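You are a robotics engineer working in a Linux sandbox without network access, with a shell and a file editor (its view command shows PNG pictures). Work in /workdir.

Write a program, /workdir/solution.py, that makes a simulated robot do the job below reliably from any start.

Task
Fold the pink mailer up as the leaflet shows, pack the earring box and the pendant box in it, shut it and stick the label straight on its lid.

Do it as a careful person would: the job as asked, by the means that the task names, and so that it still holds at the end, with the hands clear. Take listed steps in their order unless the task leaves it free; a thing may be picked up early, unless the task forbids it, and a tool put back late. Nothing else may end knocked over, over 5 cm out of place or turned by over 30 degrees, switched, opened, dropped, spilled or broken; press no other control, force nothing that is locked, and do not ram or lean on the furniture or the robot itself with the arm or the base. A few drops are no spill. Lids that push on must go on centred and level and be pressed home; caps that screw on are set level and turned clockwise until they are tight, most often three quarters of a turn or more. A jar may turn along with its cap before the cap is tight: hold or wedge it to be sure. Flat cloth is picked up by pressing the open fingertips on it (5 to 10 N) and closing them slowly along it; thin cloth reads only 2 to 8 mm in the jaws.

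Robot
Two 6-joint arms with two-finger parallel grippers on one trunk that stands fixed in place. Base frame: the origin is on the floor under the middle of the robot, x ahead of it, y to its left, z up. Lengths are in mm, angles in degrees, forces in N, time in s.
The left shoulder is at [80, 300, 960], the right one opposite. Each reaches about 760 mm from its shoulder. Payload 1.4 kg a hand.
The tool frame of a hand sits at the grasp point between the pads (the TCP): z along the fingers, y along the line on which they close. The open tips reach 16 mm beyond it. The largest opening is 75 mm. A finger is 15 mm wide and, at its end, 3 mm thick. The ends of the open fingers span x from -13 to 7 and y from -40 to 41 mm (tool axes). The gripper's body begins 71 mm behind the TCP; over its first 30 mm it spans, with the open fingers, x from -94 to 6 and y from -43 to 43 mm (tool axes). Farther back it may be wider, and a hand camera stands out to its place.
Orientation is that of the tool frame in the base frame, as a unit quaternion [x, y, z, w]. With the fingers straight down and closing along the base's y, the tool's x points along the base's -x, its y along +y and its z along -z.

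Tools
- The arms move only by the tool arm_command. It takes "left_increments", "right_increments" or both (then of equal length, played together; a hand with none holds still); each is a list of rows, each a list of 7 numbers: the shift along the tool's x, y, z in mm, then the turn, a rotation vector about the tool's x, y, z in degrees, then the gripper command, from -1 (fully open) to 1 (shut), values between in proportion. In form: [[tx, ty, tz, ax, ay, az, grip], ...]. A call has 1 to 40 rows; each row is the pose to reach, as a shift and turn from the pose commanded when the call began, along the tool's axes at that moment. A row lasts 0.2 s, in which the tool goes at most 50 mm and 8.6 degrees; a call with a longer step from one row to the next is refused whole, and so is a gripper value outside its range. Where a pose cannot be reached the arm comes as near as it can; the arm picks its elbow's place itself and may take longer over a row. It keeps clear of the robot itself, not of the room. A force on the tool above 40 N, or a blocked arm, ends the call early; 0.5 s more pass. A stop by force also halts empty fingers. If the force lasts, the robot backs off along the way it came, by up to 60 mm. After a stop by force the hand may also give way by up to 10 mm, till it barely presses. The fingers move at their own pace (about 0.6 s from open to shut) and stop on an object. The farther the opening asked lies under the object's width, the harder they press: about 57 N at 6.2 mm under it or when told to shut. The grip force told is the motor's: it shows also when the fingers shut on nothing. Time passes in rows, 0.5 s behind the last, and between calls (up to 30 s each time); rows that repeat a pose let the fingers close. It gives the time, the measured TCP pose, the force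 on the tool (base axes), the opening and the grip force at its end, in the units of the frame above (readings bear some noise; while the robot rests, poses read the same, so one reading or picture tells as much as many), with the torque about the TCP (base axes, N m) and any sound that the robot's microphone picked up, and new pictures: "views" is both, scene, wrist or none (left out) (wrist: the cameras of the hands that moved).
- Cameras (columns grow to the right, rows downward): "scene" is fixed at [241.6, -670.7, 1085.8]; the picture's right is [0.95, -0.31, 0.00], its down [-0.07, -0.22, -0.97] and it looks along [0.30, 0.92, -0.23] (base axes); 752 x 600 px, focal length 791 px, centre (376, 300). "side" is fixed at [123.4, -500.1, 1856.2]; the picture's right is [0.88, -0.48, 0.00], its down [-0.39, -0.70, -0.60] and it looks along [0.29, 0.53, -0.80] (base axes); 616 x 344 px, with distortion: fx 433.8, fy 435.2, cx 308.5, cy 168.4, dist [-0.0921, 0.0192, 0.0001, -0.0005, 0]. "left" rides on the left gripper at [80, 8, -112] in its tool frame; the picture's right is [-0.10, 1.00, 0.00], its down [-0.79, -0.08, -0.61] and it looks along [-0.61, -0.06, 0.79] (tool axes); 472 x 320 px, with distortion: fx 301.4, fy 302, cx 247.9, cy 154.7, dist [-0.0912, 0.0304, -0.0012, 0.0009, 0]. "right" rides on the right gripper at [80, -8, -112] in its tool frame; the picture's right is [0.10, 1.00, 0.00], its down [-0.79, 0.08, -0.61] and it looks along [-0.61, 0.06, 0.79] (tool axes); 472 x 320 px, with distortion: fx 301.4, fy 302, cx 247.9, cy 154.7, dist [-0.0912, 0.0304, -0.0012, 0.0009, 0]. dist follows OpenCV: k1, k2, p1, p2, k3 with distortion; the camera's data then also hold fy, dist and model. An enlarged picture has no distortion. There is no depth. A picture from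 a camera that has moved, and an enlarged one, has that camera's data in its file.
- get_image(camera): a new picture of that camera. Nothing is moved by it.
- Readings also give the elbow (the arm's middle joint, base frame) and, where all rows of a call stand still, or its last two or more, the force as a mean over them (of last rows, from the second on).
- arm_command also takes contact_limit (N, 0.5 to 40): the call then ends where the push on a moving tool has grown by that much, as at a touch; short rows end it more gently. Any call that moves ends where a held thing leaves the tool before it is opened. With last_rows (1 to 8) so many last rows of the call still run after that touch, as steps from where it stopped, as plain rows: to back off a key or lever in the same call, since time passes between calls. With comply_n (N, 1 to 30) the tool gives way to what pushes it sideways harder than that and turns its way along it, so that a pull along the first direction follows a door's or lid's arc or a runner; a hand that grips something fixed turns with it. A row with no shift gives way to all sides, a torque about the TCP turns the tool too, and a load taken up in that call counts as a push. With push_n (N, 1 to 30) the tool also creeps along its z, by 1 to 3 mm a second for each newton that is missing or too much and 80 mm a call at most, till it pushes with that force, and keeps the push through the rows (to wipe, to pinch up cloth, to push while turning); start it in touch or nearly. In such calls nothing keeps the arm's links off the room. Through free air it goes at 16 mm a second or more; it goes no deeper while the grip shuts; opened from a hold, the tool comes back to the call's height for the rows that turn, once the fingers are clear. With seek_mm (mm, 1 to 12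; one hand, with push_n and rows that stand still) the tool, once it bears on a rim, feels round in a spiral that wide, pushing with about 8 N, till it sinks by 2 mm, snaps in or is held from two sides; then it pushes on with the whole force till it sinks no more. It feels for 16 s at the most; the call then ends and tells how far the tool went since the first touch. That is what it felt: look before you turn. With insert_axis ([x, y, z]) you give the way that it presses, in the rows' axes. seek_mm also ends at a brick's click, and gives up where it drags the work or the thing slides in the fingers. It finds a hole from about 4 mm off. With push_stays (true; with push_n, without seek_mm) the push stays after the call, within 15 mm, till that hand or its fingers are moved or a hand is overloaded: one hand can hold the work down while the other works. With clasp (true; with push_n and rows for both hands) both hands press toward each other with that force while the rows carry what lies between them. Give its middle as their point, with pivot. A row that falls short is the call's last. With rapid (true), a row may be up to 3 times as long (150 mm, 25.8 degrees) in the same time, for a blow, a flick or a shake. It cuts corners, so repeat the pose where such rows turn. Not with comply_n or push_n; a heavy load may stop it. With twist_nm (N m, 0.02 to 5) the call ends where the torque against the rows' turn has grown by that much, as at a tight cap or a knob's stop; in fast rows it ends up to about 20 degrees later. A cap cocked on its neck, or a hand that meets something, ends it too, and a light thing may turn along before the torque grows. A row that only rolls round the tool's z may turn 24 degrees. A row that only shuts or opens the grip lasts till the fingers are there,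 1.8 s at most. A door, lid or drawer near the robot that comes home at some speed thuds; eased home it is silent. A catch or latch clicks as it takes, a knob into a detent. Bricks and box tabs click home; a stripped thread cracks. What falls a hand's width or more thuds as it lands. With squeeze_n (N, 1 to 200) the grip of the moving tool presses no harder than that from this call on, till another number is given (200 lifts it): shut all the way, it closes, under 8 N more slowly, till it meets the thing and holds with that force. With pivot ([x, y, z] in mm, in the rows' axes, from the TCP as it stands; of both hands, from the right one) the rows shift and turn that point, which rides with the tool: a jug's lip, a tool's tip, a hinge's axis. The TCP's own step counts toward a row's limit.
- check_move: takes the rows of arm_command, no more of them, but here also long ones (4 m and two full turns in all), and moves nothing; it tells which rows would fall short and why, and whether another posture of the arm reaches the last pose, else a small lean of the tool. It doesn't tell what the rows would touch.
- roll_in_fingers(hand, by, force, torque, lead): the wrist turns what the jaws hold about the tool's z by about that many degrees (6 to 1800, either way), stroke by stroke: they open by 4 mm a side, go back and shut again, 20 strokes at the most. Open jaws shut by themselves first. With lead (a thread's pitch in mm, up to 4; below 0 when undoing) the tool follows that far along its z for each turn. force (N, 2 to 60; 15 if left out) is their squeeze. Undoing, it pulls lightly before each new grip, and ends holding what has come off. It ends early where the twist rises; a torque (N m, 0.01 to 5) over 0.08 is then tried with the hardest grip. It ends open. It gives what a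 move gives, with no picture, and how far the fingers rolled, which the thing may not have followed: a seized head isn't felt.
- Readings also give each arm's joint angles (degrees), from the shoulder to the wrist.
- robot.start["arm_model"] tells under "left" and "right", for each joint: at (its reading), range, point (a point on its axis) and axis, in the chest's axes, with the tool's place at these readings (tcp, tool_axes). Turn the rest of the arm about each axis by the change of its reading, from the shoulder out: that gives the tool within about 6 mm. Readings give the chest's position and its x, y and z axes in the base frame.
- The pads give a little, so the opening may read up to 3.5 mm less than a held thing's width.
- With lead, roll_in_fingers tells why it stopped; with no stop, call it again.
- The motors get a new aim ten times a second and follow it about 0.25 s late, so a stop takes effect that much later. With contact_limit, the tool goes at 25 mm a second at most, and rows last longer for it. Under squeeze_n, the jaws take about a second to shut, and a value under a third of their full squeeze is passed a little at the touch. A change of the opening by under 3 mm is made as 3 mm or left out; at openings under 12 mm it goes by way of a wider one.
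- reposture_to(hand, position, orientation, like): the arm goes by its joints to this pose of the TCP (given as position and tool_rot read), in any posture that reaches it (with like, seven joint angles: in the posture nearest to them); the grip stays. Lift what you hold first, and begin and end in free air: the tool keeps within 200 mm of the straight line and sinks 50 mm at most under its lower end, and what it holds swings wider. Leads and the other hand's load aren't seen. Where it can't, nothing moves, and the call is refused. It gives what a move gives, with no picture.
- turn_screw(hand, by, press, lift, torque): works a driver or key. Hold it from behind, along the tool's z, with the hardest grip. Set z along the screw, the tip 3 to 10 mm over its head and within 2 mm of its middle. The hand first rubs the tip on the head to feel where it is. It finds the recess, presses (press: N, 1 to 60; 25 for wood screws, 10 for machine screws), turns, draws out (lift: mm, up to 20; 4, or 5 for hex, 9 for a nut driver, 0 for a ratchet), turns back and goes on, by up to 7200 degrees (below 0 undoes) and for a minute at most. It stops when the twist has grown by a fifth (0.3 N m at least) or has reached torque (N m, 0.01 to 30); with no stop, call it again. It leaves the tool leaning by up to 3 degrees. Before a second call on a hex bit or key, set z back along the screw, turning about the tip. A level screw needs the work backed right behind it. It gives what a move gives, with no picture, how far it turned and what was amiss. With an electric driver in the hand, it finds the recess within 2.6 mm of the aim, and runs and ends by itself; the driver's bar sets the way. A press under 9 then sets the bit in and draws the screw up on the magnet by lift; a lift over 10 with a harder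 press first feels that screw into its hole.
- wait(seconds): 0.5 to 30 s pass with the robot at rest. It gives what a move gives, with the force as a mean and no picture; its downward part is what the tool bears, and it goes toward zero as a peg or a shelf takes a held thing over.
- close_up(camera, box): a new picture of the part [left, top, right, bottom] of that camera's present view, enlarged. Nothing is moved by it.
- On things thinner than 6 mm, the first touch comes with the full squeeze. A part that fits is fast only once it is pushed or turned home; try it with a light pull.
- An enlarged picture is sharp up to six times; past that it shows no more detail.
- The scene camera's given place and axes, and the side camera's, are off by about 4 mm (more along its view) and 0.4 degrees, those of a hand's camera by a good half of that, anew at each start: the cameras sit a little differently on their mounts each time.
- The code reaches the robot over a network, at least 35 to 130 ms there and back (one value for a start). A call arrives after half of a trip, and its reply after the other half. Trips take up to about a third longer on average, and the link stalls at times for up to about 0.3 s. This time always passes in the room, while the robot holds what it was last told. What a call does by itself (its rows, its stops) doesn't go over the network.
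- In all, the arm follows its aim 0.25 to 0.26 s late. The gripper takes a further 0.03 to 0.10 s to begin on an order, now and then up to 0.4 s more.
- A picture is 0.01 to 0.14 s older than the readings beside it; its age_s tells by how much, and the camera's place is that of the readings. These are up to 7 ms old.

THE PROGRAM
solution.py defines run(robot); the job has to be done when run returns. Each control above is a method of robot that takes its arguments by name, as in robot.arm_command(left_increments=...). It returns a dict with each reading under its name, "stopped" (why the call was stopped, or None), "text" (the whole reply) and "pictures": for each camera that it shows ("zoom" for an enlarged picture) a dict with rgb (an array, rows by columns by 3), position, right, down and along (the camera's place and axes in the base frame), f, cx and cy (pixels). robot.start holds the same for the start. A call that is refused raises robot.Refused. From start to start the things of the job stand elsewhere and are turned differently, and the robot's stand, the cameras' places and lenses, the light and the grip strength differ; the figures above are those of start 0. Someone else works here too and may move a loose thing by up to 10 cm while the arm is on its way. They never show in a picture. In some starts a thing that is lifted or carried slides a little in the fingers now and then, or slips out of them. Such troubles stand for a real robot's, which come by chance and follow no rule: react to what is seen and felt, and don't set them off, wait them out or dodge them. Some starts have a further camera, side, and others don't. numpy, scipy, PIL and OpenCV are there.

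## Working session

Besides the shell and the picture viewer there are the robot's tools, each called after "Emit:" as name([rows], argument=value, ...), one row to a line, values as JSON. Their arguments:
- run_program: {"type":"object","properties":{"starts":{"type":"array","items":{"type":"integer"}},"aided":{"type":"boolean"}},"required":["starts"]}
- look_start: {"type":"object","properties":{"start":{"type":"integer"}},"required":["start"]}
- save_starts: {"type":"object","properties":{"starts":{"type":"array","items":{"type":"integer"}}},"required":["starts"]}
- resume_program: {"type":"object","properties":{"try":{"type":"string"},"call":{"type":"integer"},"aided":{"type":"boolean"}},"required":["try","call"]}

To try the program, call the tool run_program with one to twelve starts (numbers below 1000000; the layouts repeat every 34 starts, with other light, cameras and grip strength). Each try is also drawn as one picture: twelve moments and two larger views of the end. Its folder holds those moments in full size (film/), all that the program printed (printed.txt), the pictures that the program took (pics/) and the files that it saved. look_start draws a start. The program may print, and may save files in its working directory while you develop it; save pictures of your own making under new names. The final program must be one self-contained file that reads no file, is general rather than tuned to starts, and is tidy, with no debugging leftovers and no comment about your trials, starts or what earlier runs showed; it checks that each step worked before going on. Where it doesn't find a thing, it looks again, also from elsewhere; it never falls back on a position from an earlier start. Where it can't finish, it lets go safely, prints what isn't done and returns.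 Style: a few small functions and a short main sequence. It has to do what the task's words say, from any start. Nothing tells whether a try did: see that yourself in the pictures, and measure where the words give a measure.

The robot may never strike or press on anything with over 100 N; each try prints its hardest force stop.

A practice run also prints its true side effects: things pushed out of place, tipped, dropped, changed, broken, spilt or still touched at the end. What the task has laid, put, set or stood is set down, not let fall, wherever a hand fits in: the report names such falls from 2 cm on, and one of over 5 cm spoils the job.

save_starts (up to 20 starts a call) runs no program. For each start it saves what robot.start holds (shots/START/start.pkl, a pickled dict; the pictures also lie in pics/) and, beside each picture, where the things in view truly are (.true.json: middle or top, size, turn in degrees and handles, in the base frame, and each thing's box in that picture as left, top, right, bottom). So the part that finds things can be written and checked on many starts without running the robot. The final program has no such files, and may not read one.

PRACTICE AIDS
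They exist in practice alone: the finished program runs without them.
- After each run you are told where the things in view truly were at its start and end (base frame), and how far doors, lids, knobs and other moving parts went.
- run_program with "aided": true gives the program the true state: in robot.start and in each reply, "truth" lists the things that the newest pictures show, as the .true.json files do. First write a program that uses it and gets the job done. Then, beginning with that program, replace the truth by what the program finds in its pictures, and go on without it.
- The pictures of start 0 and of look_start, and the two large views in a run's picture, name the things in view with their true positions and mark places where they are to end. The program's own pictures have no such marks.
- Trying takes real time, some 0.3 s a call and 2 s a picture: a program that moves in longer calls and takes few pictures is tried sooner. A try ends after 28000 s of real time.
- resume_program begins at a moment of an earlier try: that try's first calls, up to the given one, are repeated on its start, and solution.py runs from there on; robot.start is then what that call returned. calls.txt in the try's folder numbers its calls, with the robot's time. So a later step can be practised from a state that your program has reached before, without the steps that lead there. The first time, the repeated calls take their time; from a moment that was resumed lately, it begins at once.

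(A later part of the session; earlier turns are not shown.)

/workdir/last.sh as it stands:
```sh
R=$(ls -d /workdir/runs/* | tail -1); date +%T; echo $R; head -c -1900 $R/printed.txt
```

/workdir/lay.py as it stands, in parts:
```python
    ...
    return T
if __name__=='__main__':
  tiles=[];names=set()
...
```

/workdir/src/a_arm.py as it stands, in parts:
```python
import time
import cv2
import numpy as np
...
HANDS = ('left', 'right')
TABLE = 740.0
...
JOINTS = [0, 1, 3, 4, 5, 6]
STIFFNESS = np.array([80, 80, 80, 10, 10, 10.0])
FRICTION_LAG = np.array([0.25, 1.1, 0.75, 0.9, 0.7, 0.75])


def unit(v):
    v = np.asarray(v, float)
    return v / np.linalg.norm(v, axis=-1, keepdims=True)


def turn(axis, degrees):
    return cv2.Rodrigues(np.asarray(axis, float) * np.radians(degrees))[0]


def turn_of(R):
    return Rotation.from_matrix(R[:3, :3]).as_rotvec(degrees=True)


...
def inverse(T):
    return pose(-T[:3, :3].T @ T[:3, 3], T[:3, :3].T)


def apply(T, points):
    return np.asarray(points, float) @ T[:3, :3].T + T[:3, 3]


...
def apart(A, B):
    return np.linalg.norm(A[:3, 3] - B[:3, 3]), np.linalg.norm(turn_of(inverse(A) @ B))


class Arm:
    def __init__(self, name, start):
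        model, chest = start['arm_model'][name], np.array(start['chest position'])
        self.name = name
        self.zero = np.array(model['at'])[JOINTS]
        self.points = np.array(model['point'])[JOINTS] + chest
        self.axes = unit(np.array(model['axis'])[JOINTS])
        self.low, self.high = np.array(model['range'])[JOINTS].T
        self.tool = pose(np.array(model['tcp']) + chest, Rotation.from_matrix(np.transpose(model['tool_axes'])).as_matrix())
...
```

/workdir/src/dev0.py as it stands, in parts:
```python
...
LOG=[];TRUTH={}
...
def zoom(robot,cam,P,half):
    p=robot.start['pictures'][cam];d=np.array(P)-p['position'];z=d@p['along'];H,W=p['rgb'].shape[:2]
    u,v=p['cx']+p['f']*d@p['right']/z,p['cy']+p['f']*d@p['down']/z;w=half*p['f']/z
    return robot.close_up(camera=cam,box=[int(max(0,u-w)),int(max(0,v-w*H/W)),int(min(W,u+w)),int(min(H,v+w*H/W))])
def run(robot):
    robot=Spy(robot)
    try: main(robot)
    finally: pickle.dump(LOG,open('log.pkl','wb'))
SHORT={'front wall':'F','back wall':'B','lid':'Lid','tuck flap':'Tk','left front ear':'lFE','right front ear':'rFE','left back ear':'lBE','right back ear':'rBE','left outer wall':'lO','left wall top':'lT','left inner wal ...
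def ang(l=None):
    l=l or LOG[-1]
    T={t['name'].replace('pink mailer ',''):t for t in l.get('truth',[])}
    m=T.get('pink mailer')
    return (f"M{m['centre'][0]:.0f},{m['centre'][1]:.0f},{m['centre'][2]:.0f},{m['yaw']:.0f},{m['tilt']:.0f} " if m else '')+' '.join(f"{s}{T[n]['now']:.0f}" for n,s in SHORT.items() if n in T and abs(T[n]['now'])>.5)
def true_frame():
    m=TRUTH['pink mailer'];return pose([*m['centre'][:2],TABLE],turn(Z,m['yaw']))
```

Emit:
run_program(starts=[9], aided=true)

```text
start 9: the program ran to its end; ended at 460 s after 222 calls; force stops 3, the hardest at 40 N; side effects: none; picture: runs/018_start9/film.png
truly, at the start (base frame, mm): pink mailer middle [398.0, 17.0, 741.0], turned -76.0 degrees; earring box middle [448.0, 272.0, 749.0], turned 8.0 degrees; pink mailer inside top [402.0, 18.0, 742.0], turned -76.0 degrees; pendant box middle [369.0, 354.0, 749.0], turned 118.0 degrees; label middle [578.0, -217.0, 802.0], turned -81.0 degrees; black clay slug middle [435.0, -420.0, 747.0], turned -90.0 degrees; white clay slug middle [435.0, -485.0, 747.0], turned -90.0 degrees; pink mailer left inner wall middle [355.0, 183.0, 741.0], turned to -0.0 degrees (shut 90.0, open 0.0); pink mailer left front ear middle [297.0, 95.0, 741.0], turned to -0.0 degrees (shut 90.0, open 0.0); pink mailer left wall top middle [363.0, 154.0, 741.0], turned to -0.0 degrees (shut 90.0, open 0.0); pink mailer left outer wall middle [370.0, 124.0, 741.0], turned to -0.0 degrees (shut 90.0, open 0.0); purple clay slug middle [505.0, -425.0, 747.0], turned -90.0 degrees; pink clay slug middle [505.0, -490.0, 747.0], turned -90.0 degrees; pink mailer left back ear middle [449.0, 134.0, 741.0], turned to 0.0 degrees (shut 90.0,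 open 0.0); pink mailer front wall middle [321.0, -3.0, 741.0], turned to 0.0 degrees (shut 90.0, open 0.0); daisy clay bead middle [435.0, 370.0, 748.0], turned -90.0 degrees
truly, at the end (base frame, mm): pink mailer middle [385.0, 146.0, 741.0], turned -74.0 degrees; earring box middle [449.0, 315.0, 749.0], turned -8.0 degrees; pink mailer inside top [389.0, 147.0, 742.0], turned -74.0 degrees; pendant box middle [369.0, 374.0, 749.0], turned 106.0 degrees; label middle [578.0, -217.0, 802.0], turned -81.0 degrees; pink mailer right inner wall middle [433.0, -19.0, 741.0], turned to 0.0 degrees (shut 90.0, open 0.0); pink mailer front wall middle [309.0, 124.0, 741.0], turned to 0.3 degrees (shut 90.0, open 0.0); pink mailer right front ear middle [338.0, 27.0, 741.0], turned to 0.2 degrees (shut 90.0, open 0.0); pink mailer right wall top middle [424.0, 10.0, 741.0], turned to -0.0 degrees (shut 90.0, open 0.0); pink mailer right outer wall middle [416.0, 40.0, 741.0], turned to 0.0 degrees (shut 90.0, open 0.0); pink mailer back wall middle [462.0, 168.0, 741.0], turned to -0.0 degrees (shut 90.0, open 0.0); pink mailer right back ear middle [488.0, 71.0, 741.0], turned to 0.1 degrees (shut 90.0, open 0.0); pink mailer left front ear middle [282.0, 221.0, 741.0], turned to 0.2 degrees (shut 90.0, open 0.0); pink mailer left outer wall middle [355.0, 251.0, 741.0], turned to 0.0 degrees (shut 90.0, open 0.0); pink mailer left back ear middle [433.0, 264.0, 741.0], turned to 0.3 degrees (shut 90.0, open 0.0); pink mailer left wall top middle [346.0, 282.0, 741.0], turned to 0.0 degrees (shut 90.0, open 0.0)
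truly, parts that move: pink mailer left inner wall turns from 90 (shut) to 0 (open) degrees: -0 at the start, -0 to -0 on the way, 0 at the end; pink mailer left front ear turns from 90 (shut) to 0 (open) degrees: -0 at the start, -0 to 0.2 on the way, 0.2 at the end; pink mailer left wall top turns from 90 (shut) to 0 (open) degrees: -0 at the start, -0 to -0 on the way, 0 at the end; pink mailer left outer wall turns from 90 (shut) to 0 (open) degrees: -0 at the start, -0 to 0.1 on the way, 0 at the end; pink mailer left back ear turns from 90 (shut) to 0 (open) degrees: 0 at the start, 0 to 0.4 on the way, 0.3 at the end; pink mailer front wall turns from 90 (shut) to 0 (open) degrees: 0 at the start, 0 to 0.5 on the way, 0.3 at the end; pink mailer right inner wall turns from 90 (shut) to 0 (open) degrees: -0 at the start, -0 to 6.6 on the way, 0 at the end; pink mailer right wall top turns from 90 (shut) to 0 (open) degrees: -0 at the start, -0.2 to 5.9 on the way, -0 at the end
90 40 8 75 199,-0.7[0] 197,9.3[8] 197,10.1[9] | 207,-0.9[0] 198,11.2[8] 198,11.3[9] |
90 40 20 75 208,-0.3[0] 165,9.0[2] 164,10.1[2] | 209,0.1[-0] 178,9.1[1] 178,9.4[1] |
STOPPED 46 stopped in row 4 (right hand): the force on the tool passed its limit at 40 N (the readings are from after the stop); the commanded pose is now the measured one
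90 40 35 75 198,0.8[0] 166,9.5[0] 164,10.5[0] | 198,1.2[0] 181,11.3[0] 181,11.6[0] |
90 20 8 75 197,0.3[0] 196,10.8[10] 195,11.6[11] | 199,0.1[0] 197,9.0[6] 197,9.3[7] |
90 40 0 0 199,-0.2[0] 198,11.6[11] 197,11.6[11] | 207,-0.8[0] 200,7.9[6] 200,8.2[6] |
90 40 -15 0 198,0.3[0] 196,13.4[12] 196,13.4[12] | 201,0.2[0] 200,8.7[7] 199,9.0[8] |
STOPPED 118 stopped in row 4 (right hand): the force on the tool passed its limit at 40 N (the readings are from after the stop); the commanded pose is now the measured one
90 40 20 0 188,0.1[2] 168,7.6[0] 168,8.1[0] | 210,0.5[0] 184,7.3[0] 184,7.2[0] |
0 25 0 0 192,-0.0[0] 188,4.7[3] 183,5.2[3] | 202,0.1[2] 198,5.4[5] 192,6.2[5] |
45 30 0 0 192,0.2[0] 186,4.6[4] 184,5.1[4] | 202,0.4[2] 194,5.7[6] 189,6.3[6] |
STOPPED 173 stopped in row 4 (right hand): the force on the tool passed its limit at 40 N (the readings are from after the stop); the commanded pose is now the measured one
135 45 0 0 199,1.9[-0] 171,15.6[-0] 172,15.7[-0] | 214,-0.3[0] 186,10.2[0] 186,11.3[0] |
170 40 0 0 170,6.2[0] 170,16.9[0] 171,17.1[0] | 190,2.2[0] 187,11.6[0] 187,12.1[0] |
170 28 0 0 167,5.1[0] 165,14.9[0] 166,17.6[0] | 186,2.5[0] 185,9.7[0] 185,9.9[0] |
M385,146,741,-74,0
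```

```bash
cd /workdir && python - <<'EOF'
import pickle,numpy as np
np.set_printoptions(precision=1,suppress=True,linewidth=200)
L=pickle.load(open('runs/018_start9/log.pkl','rb'))
for n in (45,46,117,118,173):
    l=L[n];print(n,l['call'],np.array(l['kw'].get('right_increments'))[:6] if n in(46,118) else '',l['right_position'],l['right_wrist_force'],l['left_wrist_force'],l['right_joint angles'])
print(L[46]['text'][:300])
for l in L[::9]:
    m=[t for t in l.get('truth',[]) if t['name']=='pink mailer']
    if m and 'left_position' in l: print(l['n'],m[0]['centre'],l['left_position'],l['left_wrist_force'])
EOF
```

```text
45 arm_command  [425.8, -173.4, 779.8] [-2.4, -3.0, 7.7] [-1.9, 2.0, 18.4] [2.7, 31.9, 0.0, 134.4, -26.1, 53.1, 15.9]
46 arm_command [[ 8.6  8.6  1.9 -0.6  1.5  1.6 -1. ]
 [14.9 17.6  3.9 -2.2  2.7  2.1 -1. ]
 [21.  26.6  5.7 -3.9  3.9  2.6 -1. ]
 [27.  35.5  7.1 -5.5  5.1  3.  -1. ]] [423.1, -162.5, 781.1] [0.2, -0.4, -1.1] [-1.3, 2.0, 4.6] [4.5, 31.7, 0.0, 135.8, -29.1, 54.1, 18.6]
117 arm_command  [444.0, -185.9, 758.3] [-4.0, -1.4, 10.1] [0.1, 1.0, 0.9] [5.5, 33.9, 0.0, 129.3, -20.0, 64.0, 5.3]
118 arm_command [[15.7 12.8 -2.4 -2.2  2.8  1.4  1. ]
 [19.5 23.2 -0.7 -4.   3.4  1.6  1. ]
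 [23.1 33.5  0.7 -5.7  4.   1.7  1. ]
 [26.7 43.8  1.9 -7.5  4.6  1.8  1. ]] [438.9, -173.2, 761.1] [-0.5, 0.0, 0.7] [-0.2, 1.3, 1.8] [6.9, 33.5, 0.0, 130.1, -21.0, 63.0, 7.2]
173 arm_command  [418.4, -100.5, 760.2] [1.7, 0.1, -0.4] [-0.6, -0.5, 0.3] [19.5, 33.7, 0.0, 128.3, -18.8, 58.7, -28.4]
time_s: 87.0
left_position: [357.9, 85.4, 752.7]
left_tool_rot: [0.432, 0.855, -0.161, 0.238]
left_wrist_force: [-1.3, 2.0, 4.6]
left_torque: [-0.09, -0.03, -0.02]
left_width: 0.0
left_grip_force: 40.2
left_joint angles: [30.7, 28.8, 0.0, 132.0, -10.4, 73.9, -18.6]
left_elbow: [185.9, 225.1, 1190.9]
0 [398.0, 17.0, 741.0] [275.8, 189.6, 1022.4] [0.0, -0.9, 0.9]
9 [398.0, 17.0, 741.0] [355.5, 89.2, 751.1] [-2.0, 1.3, 19.9]
18 [399.0, 17.0, 741.0] [355.9, 88.8, 751.1] [-1.9, 1.9, 18.5]
27 [400.0, 17.0, 741.0] [356.0, 88.5, 751.0] [-2.1, 1.5, 18.2]
36 [401.0, 17.0, 741.0] [356.1, 87.9, 750.9] [-2.0, 1.0, 18.9]
45 [402.0, 17.0, 741.0] [356.3, 87.6, 750.8] [-1.9, 2.0, 18.4]
54 [402.0, 18.0, 741.0] [357.9, 86.3, 753.3] [-0.5, 0.2, 0.1]
63 [402.0, 19.0, 741.0] [358.0, 86.5, 753.3] [0.2, 0.1, 0.9]
72 [403.0, 21.0, 741.0] [358.1, 87.4, 753.2] [-0.2, 0.5, 1.1]
81 [403.0, 21.0, 741.0] [358.2, 87.6, 753.2] [0.1, 1.5, 0.8]
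90 [404.0, 23.0, 741.0] [358.0, 87.9, 753.3] [-0.2, 0.3, 1.1]
99 [404.0, 23.0, 741.0] [358.0, 87.9, 753.3] [-0.1, 0.4, 0.8]
108 [406.0, 26.0, 741.0] [358.2, 88.7, 753.1] [-0.6, -0.4, 1.6]
117 [406.0, 26.0, 741.0] [358.3, 88.5, 753.1] [0.1, 1.0, 0.9]
126 [403.0, 41.0, 741.0] [358.6, 90.5, 753.3] [0.8, 0.2, 0.2]
135 [405.0, 46.0, 741.0] [358.5, 90.2, 753.3] [0.5, 0.9, 0.6]
144 [400.0, 64.0, 741.0] [358.4, 90.6, 753.3] [-0.2, -0.3, 0.0]
153 [397.0, 73.0, 741.0] [358.4, 90.4, 753.3] [0.0, 0.1, 0.7]
162 [394.0, 89.0, 741.0] [358.4, 90.5, 753.3] [-0.3, -0.3, 0.2]
171 [391.0, 102.0, 741.0] [358.4, 90.3, 753.3] [-0.2, -0.2, 0.5]
180 [391.0, 110.0, 741.0] [358.6, 90.8, 753.3] [-0.1, -0.1, -0.3]
189 [392.0, 113.0, 741.0] [358.6, 90.7, 753.3] [-0.9, -0.7, 0.7]
198 [390.0, 121.0, 741.0] [358.5, 90.7, 753.3] [1.1, 0.5, -0.6]
207 [389.0, 126.0, 741.0] [358.5, 90.6, 753.3] [0.4, -0.6, -0.2]
216 [387.0, 137.0, 741.0] [358.5, 90.6, 753.3] [-0.5, 0.0, -0.3]
```

```bash
cd /workdir && mkdir -p old && cp -r src old/src1 && mv e[1-7].py old/ && python - <<'EOF'
s=open('src/a_arm.py').read()
head=s[:s.index('class Arm:')]
head=head.replace("import time\nimport cv2","from dataclasses import dataclass, field, replace\n\nimport cv2")
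head=head.replace("FRICTION_LAG = np.array([0.25, 1.1, 0.75, 0.9, 0.7, 0.75])","FRICTION_LAG = np.array([0.25, 1.1, 0.75, 0.9, 0.7, 0.75])\nSAG = np.array([0, 0.2, 0.25, 0, 0, 0])")
body='''def pointing(heading, pitch, roll=0):
    """Tool axes with the fingers raised by pitch from straight down toward heading."""
    return turn(Z, heading) @ turn(Y, -pitch) @ np.diag([-1.0, 1, -1]) @ turn(Z, roll)


@dataclass
class Way:
    """A waypoint: the point tip of the tool lies at point and pushes with push. speed is in mm a row, None for brisk."""
    point: np.ndarray
    R: np.ndarray
    opening: float
    tip: np.ndarray
    push: np.ndarray = field(default_factory=lambda: np.zeros(3))
    speed: float = None

    @property
    def tool(self):
        return pose(self.point - self.R @ self.tip, self.R)

    def raised(self, height):
        return replace(self, point=self.point + Z * height, push=np.zeros(3), speed=None)

    def toward(self, end):
        """The rows from here to end."""
        length = np.linalg.norm(end.point - apply(self.tool, end.tip))
        size = max(length, 0.5 * abs(end.opening - self.opening))
        rotation = turn_of(self.R.T @ end.R)
        least = max(np.linalg.norm(rotation) / 4.5, np.linalg.norm(end.push - self.push) / 2.5)
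        if end.speed:
            shares = np.linspace(0, 1, int(max(size / end.speed, least)) + 2)[1:]
        else:
            shares = 0.5 - 0.5 * np.cos(np.linspace(0, np.pi, int(max(0.9 * np.sqrt(size), size / 23, least)) + 2)[1:])
        return [Way(self.point + t * (end.point - self.point), self.R @ turn(rotation, t),
                    self.opening + t * (end.opening - self.opening), self.tip + t * (end.tip - self.tip),
                    self.push + t * (end.push - self.push)) for t in shares]


def way(frame, point, R, opening=0, finger=0, push=(0, 0, 0), speed=None):
    """A waypoint of a fingertip, given in a frame. In a mirrored frame it is the mirror image."""
    flip = np.sign(np.linalg.det(frame))
    return Way(apply(frame, point), frame[:3, :3] @ R @ np.diag([1, flip, 1]), opening,
               np.array([6.5, flip * finger * opening / 2, 16]), frame[:3, :3] @ push, speed)


class Arm:
    """One arm's kinematics. Its true joint angles are those that it reads plus offsets."""

    def __init__(self, name, start):
        model, chest = start['arm_model'][name], np.array(start['chest position'])
        self.name = name
        self.side = 1 if name == 'right' else -1
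        self.zero = np.array(model['at'])[JOINTS]
        self.points = np.array(model['point'])[JOINTS] + chest
        self.axes = unit(np.array(model['axis'])[JOINTS])
        self.low, self.high = np.array(model['range'])[JOINTS].T
        self.tool = pose(np.array(model['tcp']) + chest, Rotation.from_matrix(np.transpose(model['tool_axes'])).as_matrix())
        self.offsets = np.zeros(6)
        self.read(start)
        self.rest(min(75.0, self.width))

    def read(self, reply):
        self.joints = np.array(reply[self.name + '_joint angles'])[JOINTS]
        self.width = reply[self.name + '_width']
        self.force = np.array(reply[self.name + '_wrist_force'])

    def rest(self, opening):
        self.aim, self.trend = self.joints.copy(), np.zeros(6)
        self.goal = self.joints + self.offsets
        self.at = Way(self.pose[:3, 3], self.pose[:3, :3], opening, np.zeros(3))

    @property
    def pose(self):
        return self.forward(self.joints + self.offsets)

    @property
    def fingertip(self):
        return apply(self.pose, self.at.tip)

    def chain(self, joints):
        R, t, points, axes = np.eye(3), np.zeros(3), np.empty((6, 3)), np.empty((6, 3))
        for i, angle in enumerate(joints - self.zero):
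            points[i], axes[i] = R @ self.points[i] + t, R @ self.axes[i]
            R = R @ turn(self.axes[i], angle)
            t = points[i] - R @ self.points[i]
        return pose(t, R) @ self.tool, points, axes

    def forward(self, joints):
        return self.chain(joints)[0]

    def solve(self, target, joints):
        """The true joint angles for a tool pose, starting from joints, and by how much they miss it."""
        for _ in range(30):
            T, points, axes = self.chain(joints)
            error = np.r_[target[:3, 3] - T[:3, 3], 3 * turn_of(target[:3, :3] @ T[:3, :3].T)]
            if error @ error < 0.005:
                break
            J = np.hstack([np.radians(np.cross(axes, T[:3, 3] - points)), 3 * axes])
            step = np.linalg.solve(J @ J.T + 0.02 * np.eye(6), J @ error)
            joints = np.clip(joints + step * min(1, 25 / abs(step).max()), self.low + self.offsets + 2, self.high + self.offsets - 2)
        return joints, np.linalg.norm(error)

    def aim_for(self, joints, row):
        """The joint command that takes the soft, sticky arm to the true angles joints with the row's push."""
        self.trend = np.clip(self.trend + (joints - self.goal) / 0.1, -1, 1)
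        self.goal, self.at = joints, row
        T, points, axes = self.chain(joints)
        give = np.degrees(np.cross(axes, apply(T, row.tip) - points) @ row.push / 1000 / STIFFNESS)
        return np.r_[joints - self.offsets + FRICTION_LAG * self.trend - SAG + give, row.opening]

    def follow(self, ways):
        aims = []
        for end in ways:
            for row in self.at.toward(end):
                joints, miss = self.solve(row.tool, self.goal)
                aims.append(self.aim_for(joints, row))
            if miss > 3:
                print('unreachable', self.name, end.point, joints, miss)
        return aims


class Body:
    def __init__(self, robot):
        self.robot = robot
        self.left, self.right = self.arms = [Arm(hand, robot.start) for hand in HANDS]

    def hear(self, reply):
        for arm in self.arms:
            arm.read(reply)
        self.reply = reply

    def send(self, aims):
        """Plays rows of joint commands and openings, by arm. False if the robot stopped short."""
        rows = {arm: [np.r_[arm.aim, aims[arm][0][6]]] for arm in aims}
        for k in range(max(map(len, aims.values()))):
            ends = {arm: (rows[arm][-1], aim[min(k, len(aim) - 1)]) for arm, aim in aims.items()}
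            size = max(max(np.divide(apart(arm.forward(a[:6]), arm.forward(b[:6])), (44, 7.6))) for arm, (a, b) in ends.items())
            for arm in aims:
                rows[arm] += list(np.linspace(*ends[arm], int(size) + 2)[1:])
        for first in range(1, max(map(len, rows.values())), 40):
            call = {}
            for arm in aims:
                part, back = rows[arm][first:first + 40], inverse(arm.forward(arm.aim))
                steps = [(back @ arm.forward(row[:6]), np.clip(1 - row[6] / 37.5, -1, 1)) for row in part]
                call[arm.name + '_increments'] = [np.r_[T[:3, 3], turn_of(T), grip].tolist() for T, grip in steps]
                arm.aim = part[-1][:6]
            self.hear(self.robot.arm_command(**call))
            if self.reply['stopped']:
                for arm in self.arms:
                    arm.rest(arm.at.opening)
                return False
        return True

    def go(self, arm, *ways):
        return self.send({arm: arm.follow(ways)})

    def wait(self, seconds):
        self.hear(self.robot.wait(seconds=seconds))
'''
open('src/a_arm.py','w').write(head+body)
EOF
cat > src/c_fold.py <<'EOF'


def own(frame, arm):
    """The frame with its first axis toward the arm's own side."""
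    return frame @ np.diag([arm.side, 1, 1, 1])


def ahead(pitch=30, lean=0):
    return turn(Y, lean) @ pointing(90, pitch)


def spoke(angle):
    return np.array([np.cos(np.radians(angle)), 0, np.sin(np.radians(angle))])


def rise(body, arm, height=110):
    body.go(arm, replace(arm.at, push=np.zeros(3)), arm.at.raised(max(0, TABLE + height - arm.at.point[2])))


def hop(body, arm, end, height=110):
    """Over everything to a waypoint."""
    body.go(arm, replace(arm.at, push=np.zeros(3)), *(w.raised(max(0, TABLE + height - w.point[2])) for w in (arm.at, end)), end)


def hold(body, arm, frame, u, v, R=ahead(30, 20), opening=0, force=14):
    hop(body, arm, way(frame, (u, v, 12), R, opening))
    body.go(arm, way(frame, (u, v, 1), R, opening, speed=2.5), way(frame, (u, v, 2), R, opening, push=-force * Z, speed=3))


def pry(body, arm, hinge, radius, angle, pitch=30):
    """Lifts a flat flap by the friction of a fingertip on its edge. The flap lies along the first axis of hinge."""
    R = ahead(pitch, -8)
    hop(body, arm, way(hinge, (radius + 13, 0, 10), R))
    body.go(arm, way(hinge, (radius + 13, 0, 0), R, push=-2 * Z, speed=2.5),
            way(hinge, (radius + 2, 0, 0), R, push=(-5, 0, -2), speed=3), way(hinge, (radius + 2, 0, 0), R, push=(-6, 0, -1), speed=3))
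    note('edge', hinge, arm)
    body.go(arm, *(way(hinge, (radius + 2) * spoke(a), ahead(pitch, -8 - a / 10), push=-5.5 * spoke(a) + 1.5 * spoke(a + 90), speed=4)
                   for a in np.linspace(0, angle, 7)))
    note('pried', hinge, arm)
    body.go(arm, way(hinge, (radius + 16) * spoke(angle - 5), R, speed=6), way(hinge, (radius + 22) * spoke(25), ahead(pitch, 30)))
    note('free', hinge, arm)


def crease(body, arm, hinge, radius, seconds, pitch=30):
    arc = [way(hinge, (radius - 12) * spoke(a), ahead(pitch, 30 - a / 12), speed=8) for a in np.linspace(10, 160, 8)]
    body.go(arm, *(replace(w, push=hinge[:3, :3] @ spoke(a + 90) * a / 50) for w, a in zip(arc, np.linspace(10, 160, 8))))
    note('swept', hinge, arm)
    body.go(arm, way(hinge, (18 - radius, 0, 4), ahead(pitch, 15), push=-14 * Z, speed=3))
    body.wait(seconds)
    note('flat', hinge, arm)
    body.go(arm, *arc[:2:-1], way(hinge, (radius + 10) * spoke(65), ahead(pitch, 20)))
    note('creased', hinge, arm)


def drag(body, arm, frame, goal):
    R = ahead(20)
    hold(body, arm, frame, 0, 20, R, 70, 9)
    body.go(arm, way(goal, (0, 20, 2), R, 70, push=-9 * Z, speed=8))
    body.go(arm, replace(arm.at, point=arm.fingertip, R=arm.pose[:3, :3]))
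    rise(body, arm)


def pinch_ear(body, arm, frame):
    R = pointing(180, 35)
    def at(u, v, opening, speed=8):
        return way(frame, (u, v, 25), R, opening, finger=-1, speed=speed)
    hop(body, arm, at(114, -68, 50, None))
    body.go(arm, at(112, -45, 50), at(100, -25, 50), at(80, -18, 42), at(62, -22, 34))
    note('ear round', frame, arm)
    body.go(arm, at(52, -36, 18), at(50, -51, 0))
    body.wait(2)
    note('ear pinched %.1f' % arm.width, frame, arm)
    body.go(arm, at(56, -30, 26), at(75, -20, 42), at(100, -25, 50))
    rise(body, arm)
    note('ear free', frame, arm)
EOF
cat > src/dev1.py <<'EOF'
def note(text,frame=None,arm=None):
    print(LOG[-1]['n'],text,'' if arm is None else apply(np.linalg.inv(frame),arm.fingertip).round().astype(int),ang(),*[l for l in LOG[-1].get('text','').split('\n') if 'sound' in l or 'click' in l])
def body9(robot):
    b=Body(robot);A=b.right;L=b.left
    A.offsets=np.array([0.62,0.19,-0.3,0.36,1.87,-2.42]);L.offsets=np.array([1.22,-1.65,2.79,-3.69,1.26,-0.47])
    for a in b.arms: a.rest(a.at.opening if a.width>8 else 0)
    robot.get_image(camera='side');robot.get_image(camera='scene')
    return b,L,A
def snap(robot,P=(0,0,30),half=150,cam='scene'): zoom(robot,cam,apply(true_frame(),P),half)
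EOF
cat > e8.py <<'EOF'
def main(robot):
    b,L,A=body9(robot)
    b.go(A,way(true_frame(),(180,0,150),ahead(30,10)))
    drag(b,L,true_frame(),pose((435,0,TABLE),turn(Z,-90)));note('dragged')
    for arm,other in((A,L),(L,A)):
        hop(b,arm,way(own(true_frame(),arm),(140,75,110),ahead(30,0)))
        hold(b,other,own(true_frame(),other),35,75)
        H=own(true_frame(),arm)@pose((78.4,75,0))
        pry(b,arm,H,47.1,65);crease(b,arm,H,47.1,3)
    snap(robot)
    hop(b,L,way(own(true_frame(),L),(140,75,110),ahead(30,0)))
    hop(b,A,way(true_frame(),(140,-100,110),ahead(30,0)))
    hold(b,L,own(true_frame(),L),-25,85,pointing(150,40))
    H=true_frame()@pose((30,-51,0),turn(Z,-90))@np.diag([1,-1,1,1])
    pry(b,A,H,57.3,65,25);crease(b,A,H,57.3,8,25)
    snap(robot)
    for arm,other in((A,L),(L,A)):
        hop(b,arm,way(own(true_frame(),arm),(140,-70,110),pointing(180,35)))
        hold(b,other,own(true_frame(),other),30,30,pointing(150,40),60)
        pinch_ear(b,arm,own(true_frame(),arm))
    snap(robot)
EOF
cat > dry.py <<'EOF'
import pickle,sys,numpy as np
src=open('solution.py').read().replace("pickle.dump(LOG,open('log.pkl','wb'))","pass");G={'__name__':'__main__'};exec(compile(src,'solution.py','exec'),G)
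import json
class Fake:
    Refused=RuntimeError
    def __init__(s,n):
        if ':' in n:
            r,k=n.split(':');import glob;L=pickle.load(open(glob.glob(f'runs/{r}_*/log.pkl')[0],'rb'));s.start=dict(L[0]);T=[]
            for l in L[:int(k)+1]: T+=l.get('truth',[]);s.start.update({a:b for a,b in l.items() if a!='pictures'})
            s.start['truth']=T
        else:
            s.start=pickle.load(open(f'shots/{n}/start.pkl','rb'));s.start['truth']=sum([json.load(open(f'shots/{n}/pics/000_{c}.true.json'))['things'] for c in('scene','left','right','side')],[])
        s.arms={h:G['Arm'](h,s.start) for h in('left','right')};s.r=dict(s.start)
    def arm_command(s,**kw):
        for h,a in s.arms.items():
            T0=a.forward(a.joints)
            for r in kw.get(h+'_increments',[]):
                a.joints,m=a.solve(T0@G['pose'](r[:3],G['turn'](r[3:6],1)),a.joints)
            s.r[h+'_joint angles']=list(np.insert(a.joints,2,0))
        return dict(s.r)
    def __getattr__(s,n): return lambda **k:dict(s.r)
G['STIFFNESS']*=1e6;G['FRICTION_LAG']*=0
G['run'](Fake(sys.argv[1]))
EOF
cat > mk.sh <<'EOF'
cat src/a_arm.py src/c_fold.py src/dev0.py src/dev1.py $1 > solution.py; python dry.py $2 2>&1 | grep -i -E -B3 "Error" | tail -8;  python dry.py $2 2>&1 | grep unreach | head
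EOF
sh mk.sh e8.py 9
```

```text
(no output)
```

Emit:
run_program(starts=[9], aided=true)

```text
start 9: the program ran to its end; ended at 216 s after 63 calls; force stops 0; side effects: mailer is still touched; mailer back is still touched; picture: runs/019_start9/film.png
truly, at the start (base frame, mm): pink mailer middle [398.0, 17.0, 741.0], turned -76.0 degrees; earring box middle [448.0, 272.0, 749.0], turned 8.0 degrees; pink mailer inside top [402.0, 18.0, 742.0], turned -76.0 degrees; pendant box middle [369.0, 354.0, 749.0], turned 118.0 degrees; label middle [578.0, -217.0, 802.0], turned -81.0 degrees; black clay slug middle [435.0, -420.0, 747.0], turned -90.0 degrees; white clay slug middle [435.0, -485.0, 747.0], turned -90.0 degrees; pink mailer left inner wall middle [355.0, 183.0, 741.0], turned to -0.0 degrees (shut 90.0, open 0.0); pink mailer left front ear middle [297.0, 95.0, 741.0], turned to -0.0 degrees (shut 90.0, open 0.0); pink mailer left wall top middle [363.0, 154.0, 741.0], turned to -0.0 degrees (shut 90.0, open 0.0); pink mailer left outer wall middle [370.0, 124.0, 741.0], turned to -0.0 degrees (shut 90.0, open 0.0); purple clay slug middle [505.0, -425.0, 747.0], turned -90.0 degrees; pink clay slug middle [505.0, -490.0, 747.0], turned -90.0 degrees; pink mailer left back ear middle [449.0, 134.0, 741.0], turned to 0.0 degrees (shut 90.0, open 0.0); pink mailer front wall middle [321.0, -3.0, 741.0], turned to 0.0 degrees (shut 90.0, open 0.0); daisy clay bead middle [435.0, 370.0, 748.0], turned -90.0 degrees
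truly, at the end (base frame, mm): pink mailer middle [396.0, 18.0, 741.0], turned -76.0 degrees; earring box middle [448.0, 272.0, 749.0], turned 8.0 degrees; pink mailer inside top [400.0, 19.0, 742.0], turned -76.0 degrees; pendant box middle [369.0, 354.0, 749.0], turned 118.0 degrees; label middle [578.0, -217.0, 802.0], turned -81.0 degrees; pink mailer back wall middle [474.0, 38.0, 741.0], turned to 0.0 degrees (shut 90.0, open 0.0); pink mailer right outer wall middle [424.0, -88.0, 741.0], turned to 0.0 degrees (shut 90.0, open 0.0); pink mailer right back ear middle [497.0, -59.0, 747.0], turned to 15.9 degrees (shut 90.0, open 0.0); pink mailer right wall top middle [431.0, -119.0, 741.0], turned to -0.0 degrees (shut 90.0, open 0.0); pink mailer front wall middle [319.0, -2.0, 741.0], turned to 0.0 degrees (shut 90.0, open 0.0); pink mailer right front ear middle [345.0, -99.0, 741.0], turned to 0.1 degrees (shut 90.0, open 0.0); pink mailer left front ear middle [295.0, 96.0, 741.0], turned to 0.0 degrees (shut 90.0, open 0.0); pink mailer lid middle [550.0, 58.0, 741.0], turned to 0.0 degrees (shut 90.0, open 0.0); pink mailer right inner wall middle [439.0, -148.0, 741.0], turned to -0.0 degrees (shut 90.0, open 0.0); pink mailer left outer wall middle [369.0, 125.0, 741.0], turned to 0.0 degrees (shut 90.0, open 0.0); pink mailer right lid wing middle [574.0, -33.0, 741.0], turned to 0.2 degrees (shut 90.0, open 0.0)
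truly, parts that move: pink mailer left inner wall turns from 90 (shut) to 0 (open) degrees: -0 at the start, -0 to -0 on the way, -0 at the end; pink mailer left front ear turns from 90 (shut) to 0 (open) degrees: -0 at the start, -0 to -0 on the way, 0 at the end; pink mailer left wall top turns from 90 (shut) to 0 (open) degrees: -0 at the start, -0 to -0 on the way, -0 at the end; pink mailer left outer wall turns from 90 (shut) to 0 (open) degrees: -0 at the start, -0 to 0.1 on the way, 0 at the end; pink mailer left back ear turns from 90 (shut) to 0 (open) degrees: 0 at the start, 0 to 4.2 on the way, 4.2 at the end; pink mailer front wall turns from 90 (shut) to 0 (open) degrees: 0 at the start, -0.1 to 0 on the way, 0 at the end; pink mailer right inner wall turns from 90 (shut) to 0 (open) degrees: -0 at the start, -0 to -0 on the way, -0 at the end; pink mailer right wall top turns from 90 (shut) to 0 (open) degrees: -0 at the start, -0 to -0 on the way, -0 at the end
8 dragged  M398,17,741,-76,0 
13 edge [45 -4  0] M398,17,741,-75,0 
14 pried [ -2 -11  31] M398,18,741,-75,0 rBE19
15 free [64  2 33] M398,18,741,-75,0 rBE19
16 swept [-36 -12   3] M397,18,741,-75,0 rBE16
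18 flat [-32 -12  -1] M397,18,741,-75,0 rBE16
19 creased [24 -2 48] M397,18,741,-75,0 rBE16
24 edge [42 -2  0] M397,18,741,-75,0 rBE16
25 pried [-6 -4 38] M397,18,741,-75,0 lBE4 rBE16
26 free [65 -3 27] M397,18,741,-75,0 lBE4 rBE16
27 swept [-30 -11   2] M397,18,741,-75,0 lBE4 rBE16
29 flat [-26 -12  -1] M397,18,741,-76,0 lBE4 rBE16
30 creased [23  0 51] M397,18,741,-76,0 lBE4 rBE16
37 edge [62  0  0] M397,17,741,-76,0 lBE4 rBE16
38 pried [-4 -1 49] M398,18,741,-76,0 lBE4 rBE16
39 free [74 -1 32] M398,18,741,-76,0 lBE4 rBE16
40 swept [-39  -5   9] M398,18,741,-76,0 lBE4 rBE16
42 flat [-30  -8  -1] M398,18,741,-76,0 lBE4 rBE16
43 creased [28  0 62] M397,18,741,-76,0 lBE4 rBE16
49 ear round [ 61 -20  27] M397,18,741,-76,0 lBE4 rBE16
51 ear pinched 0.0 [ 50 -50  25] M397,18,741,-76,0 lBE4
53 ear free [100 -26 110] M397,18,741,-76,0 lBE4
58 ear round [ 60 -22  25] M396,18,741,-76,0 lBE4 rBE16
60 ear pinched 0.0 [ 49 -51  25] M396,18,741,-76,0 rBE16
62 ear free [100 -23 111] M396,18,741,-76,0 rBE16
```

```bash
cd /workdir && . ./last.sh; cp $R/film.png v/film.png
```

```text
05:31:19
/workdir/runs/019_start9
```

View /workdir/v/film.png

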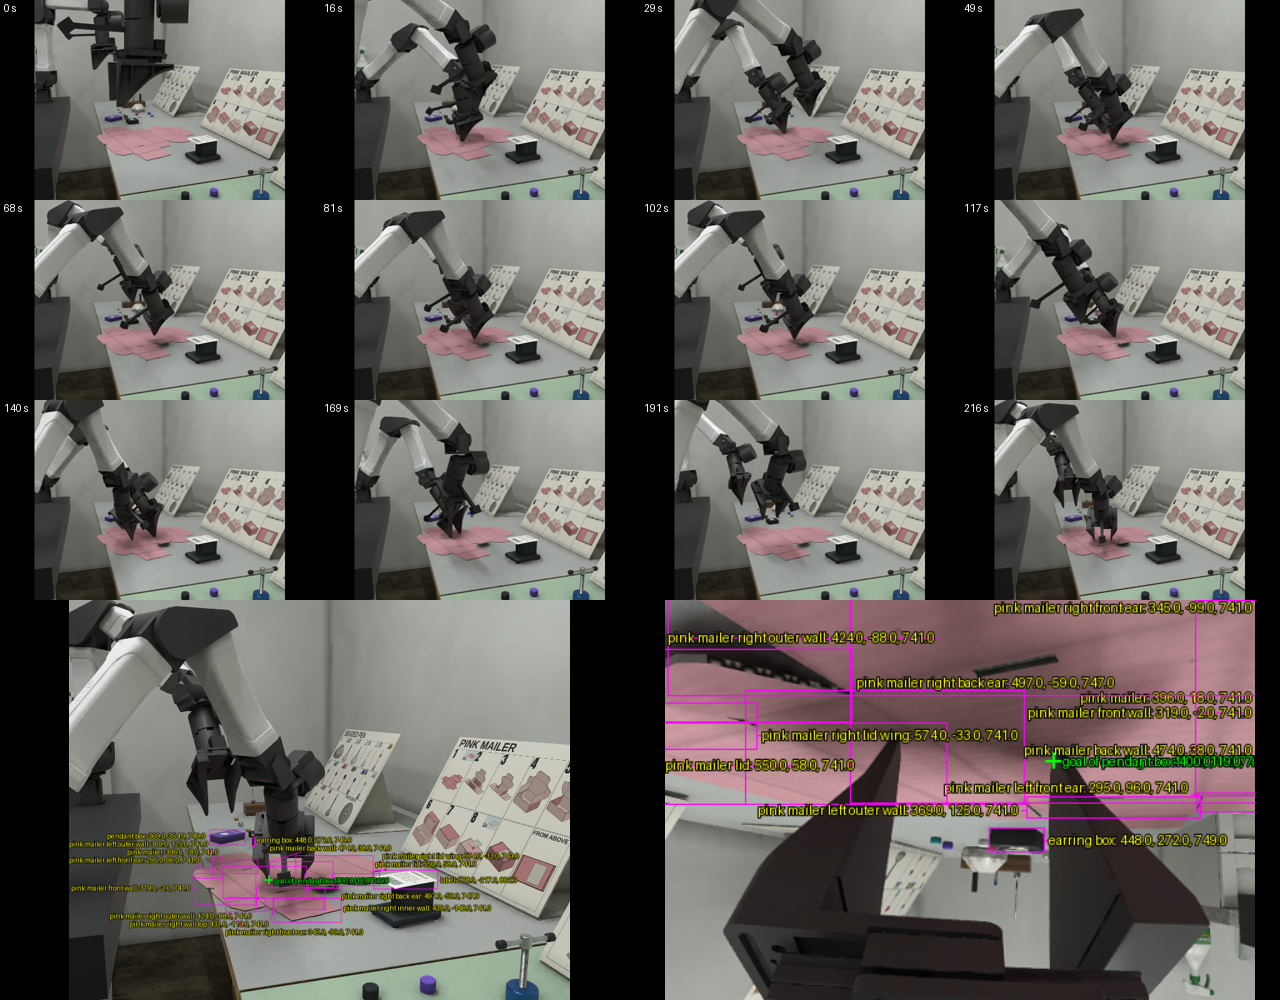

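```bash
cd /workdir && cat > lg.py <<'EOF'
import pickle,glob,sys,numpy as np
G={'__name__':'__main__'}
def load(r):
    d=glob.glob(f'runs/{r}_*')[0];exec(compile(open(d+'/solution.py').read(),'s','exec'),G)
    return pickle.load(open(d+'/log.pkl','rb'))
EOF
python - <<'EOF'
from lg import *
L=load('019');a=G['Arm']('left',L[0]);a.offsets=np.array([1.22,-1.65,2.79,-3.69,1.26,-0.47])
for l in L[3:10]:
    a.read(l);print(l['n'],G['apply'](a.pose,[(6.5,-35,16),(6.5,35,16)]).ravel(),a.force,a.width)
print(L[6]['text'][-600:])
EOF
```

```text
3 [271.77 152.67 999.5  274.39 222.62 999.82] [ 0.4 -0.9 -0.5] 75.0
4 [425.94 -14.72 754.9  408.79  53.14 754.26] [1.1 0.5 1.5] 72.0
5 [424.95 -14.56 742.86 407.89  53.32 742.49] [ 2.  -1.9  7.6] 71.8
6 [427.25 -15.86 741.85 428.44  54.01 746.01] [-7.4  6.4 13.8] 71.6
7 [426.27 -15.16 742.78 428.18  54.72 746.49] [ 3.3 -3.2  7.7] 71.9
8 [426.41 -14.53 845.93 428.48  55.33 849.89] [-0.1  0.8 -2.9] 72.0
9 [425.68 -13.96 845.86 427.76  55.89 849.96] [ 1.1  0.3 -2.1] 72.0
t_width: 71.6
left_grip_force: 0.0
left_joint angles: [36.9, 55.8, 0.0, 72.4, 45.1, 99.8, 36.3]
left_elbow: [250.0, 157.0, 1109.1]
right_position: [438.6, -157.5, 908.5]
right_tool_rot: [-0.073, 0.959, 0.133, 0.241]
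right_wrist_force: [-0.5, 0.0, 0.8]
right_torque: [-0.01, 0.02, 0.02]
right_width: 0.0
right_grip_force: 41.0
right_joint angles: [15.9, 13.3, 0.0, 109.6, 26.3, 81.0, 9.7]
right_elbow: [138.0, -278.0, 1216.8]
left joints allow a turn about the tool's z of: [160.0, -80.0]
chest position: [-0.1, 0.1, 960.0]
chest axes: [[1.0, 0.0, 0.0003], [0.0, 1.0, -0.0001], [-0.0003, 0.0001, 1.0]]
```

```bash
cd /workdir && cat > e8.py <<'EOF'
def main(robot):
    b,L,A=body9(robot)
    b.go(A,way(true_frame(),(180,0,150),ahead(30,10)))
    for F,op in ((3,0),(8,0)):
        M=true_frame();hold(b,L,M,0,70,ahead(20),op,F)
        for d in (10,20,30,40)+((50,60) if F>5 else ()):
            b.go(L,way(M,(d*.3,70+d,2),ahead(20),op,push=-F*Z,speed=4));note('drag %d %d %s'%(F,d,L.force),M,L)
        b.go(L,replace(L.at,point=L.fingertip,R=L.pose[:3,:3]))
    for arm,other,name,h,r,v,lean,N,pi in((A,L,'right back ear',78.4,47.1,75,-8,3,30),(A,L,'right front ear',78.4,47.1,-72,-22,5,30),(A,L,'right lid wing',72.5,50.1,172,-15,8,40),(A,L,'right inner wall',141.2,60.3,-25,-15,5,15),
                                      (L,A,'left back ear',78.4,47.1,75,-20,3,30),(L,A,'left front ear',78.4,47.1,-72,-15,5,10),(L,A,'left lid wing',72.5,50.1,172,5,5,40),(L,A,'left inner wall',141.2,60.3,-25,-30,5,30)):
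        hop(b,arm,way(own(true_frame(),arm),(h+70,v,110),ahead(35,0)))
        hold(b,other,own(true_frame(),other),50,v,ahead(40,20))
        H=own(true_frame(),arm)@pose((h,v,0));R=ahead(pi,lean)
        hop(b,arm,way(H,(r+13,0,10),R));robot.get_image(camera=arm.name)
        b.go(arm,way(H,(r+13,0,0),R,push=-2*Z,speed=2.5),way(H,(r+2,0,0),R,push=(-5,0,-2),speed=3),way(H,(r+2,0,0),R,push=(-N-1,0,-1),speed=3))
        out=[]
        for a in (0,10,20,30,40,50,60,70):
            b.go(arm,way(H,(r+2)*spoke(a),R,push=-N*spoke(a)+min(a/20,1.2)*spoke(a+90),speed=4))
            p=apply(np.linalg.inv(H),arm.fingertip)
            out.append('%.0f/%.0f/%.0f:%.0f'%(np.hypot(p[0],p[2]),p[1],np.degrees(np.arctan2(p[2],p[0])),TRUTH[name]['now']+(TRUTH[name.replace('inner wall','wall top')]['now'] if 'inner' in name else 0)))
        print(name,lean,N,pi,*out)
        b.go(arm,way(H,(r+16)*spoke(65),R,speed=6))
EOF
sh mk.sh e8.py 9
```

```text
  File "solution.py", line 350, in main
    out.append('%.0f/%.0f/%.0f:%.0f'%(np.hypot(p[0],p[2]),p[1],np.degrees(np.arctan2(p[2],p[0])),TRUTH[name]['now']+(TRUTH[name.replace('inner wall','wall top')]['now'] if 'inner' in name else 0)))
                                                                                                 ~~~~~^^^^^^
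KeyError: 'right back ear'
```

Emit:
run_program(starts=[9], aided=true)

```text
start 9: the program ran to its end; ended at 284 s after 139 calls; force stops 0; side effects: none; picture: runs/020_start9/film.png
truly, at the start (base frame, mm): pink mailer middle [398.0, 17.0, 741.0], turned -76.0 degrees; earring box middle [448.0, 272.0, 749.0], turned 8.0 degrees; pink mailer inside top [402.0, 18.0, 742.0], turned -76.0 degrees; pendant box middle [369.0, 354.0, 749.0], turned 118.0 degrees; label middle [578.0, -217.0, 802.0], turned -81.0 degrees; black clay slug middle [435.0, -420.0, 747.0], turned -90.0 degrees; white clay slug middle [435.0, -485.0, 747.0], turned -90.0 degrees; pink mailer left inner wall middle [355.0, 183.0, 741.0], turned to -0.0 degrees (shut 90.0, open 0.0); pink mailer left front ear middle [297.0, 95.0, 741.0], turned to -0.0 degrees (shut 90.0, open 0.0); pink mailer left wall top middle [363.0, 154.0, 741.0], turned to -0.0 degrees (shut 90.0, open 0.0); pink mailer left outer wall middle [370.0, 124.0, 741.0], turned to -0.0 degrees (shut 90.0, open 0.0); purple clay slug middle [505.0, -425.0, 747.0], turned -90.0 degrees; pink clay slug middle [505.0, -490.0, 747.0], turned -90.0 degrees; pink mailer left back ear middle [449.0, 134.0, 741.0], turned to 0.0 degrees (shut 90.0, open 0.0); pink mailer front wall middle [321.0, -3.0, 741.0], turned to 0.0 degrees (shut 90.0, open 0.0); daisy clay bead middle [435.0, 370.0, 748.0], turned -90.0 degrees
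truly, at the end (base frame, mm): pink mailer middle [478.0, 4.0, 741.0], turned -79.0 degrees; earring box middle [448.0, 272.0, 749.0], turned 8.0 degrees; pink mailer inside top [482.0, 5.0, 742.0], turned -79.0 degrees; pendant box middle [369.0, 354.0, 749.0], turned 118.0 degrees; label middle [578.0, -217.0, 802.0], turned -81.0 degrees; pink mailer right back ear middle [575.0, -79.0, 741.0], turned to 0.2 degrees (shut 90.0, open 0.0); pink mailer back wall middle [557.0, 20.0, 741.0], turned to -0.0 degrees (shut 90.0, open 0.0); pink mailer right lid wing middle [653.0, -57.0, 741.0], turned to 0.3 degrees (shut 90.0, open 0.0); pink mailer left inner wall middle [444.0, 172.0, 741.0], turned to -0.0 degrees (shut 90.0, open 0.0); pink mailer left wall top middle [450.0, 142.0, 741.0], turned to -0.0 degrees (shut 90.0, open 0.0); pink mailer lid middle [634.0, 35.0, 741.0], turned to -0.0 degrees (shut 90.0, open 0.0); pink mailer left outer wall middle [456.0, 112.0, 741.0], turned to 0.0 degrees (shut 90.0, open 0.0); pink mailer right outer wall middle [500.0, -104.0, 741.0], turned to -0.0 degrees (shut 90.0, open 0.0); pink mailer left front ear middle [381.0, 87.0, 741.0], turned to 0.0 degrees (shut 90.0, open 0.0); pink mailer right wall top middle [506.0, -135.0, 741.0], turned to 0.7 degrees (shut 90.0, open 0.0); pink mailer right inner wall middle [512.0, -165.0, 742.0], turned to 0.8 degrees (shut 90.0, open 0.0)
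truly, parts that move: pink mailer left inner wall turns from 90 (shut) to 0 (open) degrees: -0 at the start, -0 to 0.1 on the way, -0 at the end; pink mailer left front ear turns from 90 (shut) to 0 (open) degrees: -0 at the start, -0 to 7.6 on the way, 0 at the end; pink mailer left wall top turns from 90 (shut) to 0 (open) degrees: -0 at the start, -0 to -0 on the way, -0 at the end; pink mailer left outer wall turns from 90 (shut) to 0 (open) degrees: -0 at the start, -0 to -0 on the way, 0 at the end; pink mailer left back ear turns from 90 (shut) to 0 (open) degrees: 0 at the start, 0 to 5.6 on the way, 0.4 at the end; pink mailer front wall turns from 90 (shut) to 0 (open) degrees: 0 at the start, 0 to 0.1 on the way, 0 at the end; pink mailer right inner wall turns from 90 (shut) to 0 (open) degrees: -0 at the start, -0 to 1 on the way, 0.8 at the end; pink mailer right wall top turns from 90 (shut) to 0 (open) degrees: -0 at the start, -0 to 0.9 on the way, 0.7 at the end
/-2/49:48 47/-2/60:59 46/-3/77:78
unreachable right [673.15 -69.99 850.  ] [20.94 69.15 28.7  45.72 92.25  3.19] 25.599255452179165
unreachable right [673.15 -69.99 850.  ] [20.94 69.15 28.7  45.72 92.25  3.19] 25.599255452038815
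STOPPED 52 stopped in row 11 (left hand): the arm was blocked (hand on something outside); the commanded pose is now the measured one
unreachable right [671.13 -63.39 850.  ] [ 26.09  70.61  28.3   40.83 107.17  -2.89] 10.66066904907438
unreachable right [664.35 -41.21 773.49] [ 28.32  83.68  18.5   38.49 108.6   -0.96] 3.796730534421265
unreachable right [662.47 -35.07 779.91] [ 28.94  81.56  21.41  37.86 108.98  -0.46] 6.097826665950337
unreachable right [660.3  -27.96 785.12] [ 29.64  79.48  24.52  36.93 109.4    0.1 ] 8.746044577684216
unreachable right [657.89 -20.08 788.96] [ 30.41  76.68  29.52  34.54 109.82   0.61] 11.034509768623483
right lid wing -15 8 40 22/-8/156:0 23/-12/145:0 26/-13/140:0 25/-21/139:0 19/-28/151:0 16/-34/158:0 14/-43/157:0 12/-48/152:0
unreachable right [660.85 -29.76 799.91] [ 29.46  76.81  26.74  37.19 109.28  -0.1 ] 9.820077737348685
unreachable right [660.85 -29.76 799.91] [ 29.46  76.81  26.74  37.19 109.28  -0.1 ] 9.820162460062228
unreachable right [660.85 -29.76 850.  ] [ 29.46  69.16  31.55  39.47 109.23  -0.27] 17.10622534543718
STOPPED 67 stopped in row 11 (left hand): the arm was blocked (hand on something outside); the commanded pose is now the measured one
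right inner wall -15 5 15 46/2/1:0 44/2/8:1 43/-1/19:2 34/-2/39:2 34/-4/53:2 37/-6/67:2 39/-7/80:2 43/-8/87:2
STOPPED 82 stopped in row 11 (right hand): the arm was blocked (hand on something outside); the commanded pose is now the measured one
left back ear -20 3 30 38/-0/4:1 37/1/11:6 33/5/31:0 33/4/44:0 36/5/59:0 40/5/70:0 41/3/80:0 41/-1/82:0
STOPPED 97 stopped in row 11 (right hand): the arm was blocked (hand on something outside); the commanded pose is now the measured one
left front ear -15 5 10 33/4/3:1 31/5/14:8 25/5/42:0 23/9/76:0 29/9/87:0 36/9/95:0 38/5/100:0 41/4/102:0
unreachable right [656.08  13.22 850.  ] [23.8  73.7  23.61 38.79 80.84 19.95] 8.123500073991398
STOPPED 112 stopped in row 11 (right hand): the arm was blocked (hand on something outside); the commanded pose is now the measured one
left lid wing 5 5 40 16/-6/25:0 19/-2/54:0 25/-4/65:0 27/-7/67:0 28/-10/72:0 29/-15/73:0 32/-16/75:0 32/-18/81:0
left inner wall -30 5 30 55/-0/1:0 35/11/23:-0 34/12/37:-0 37/11/51:-0 39/9/61:-0 44/8/74:-0 46/4/82:-0 48/2/87:-0
```

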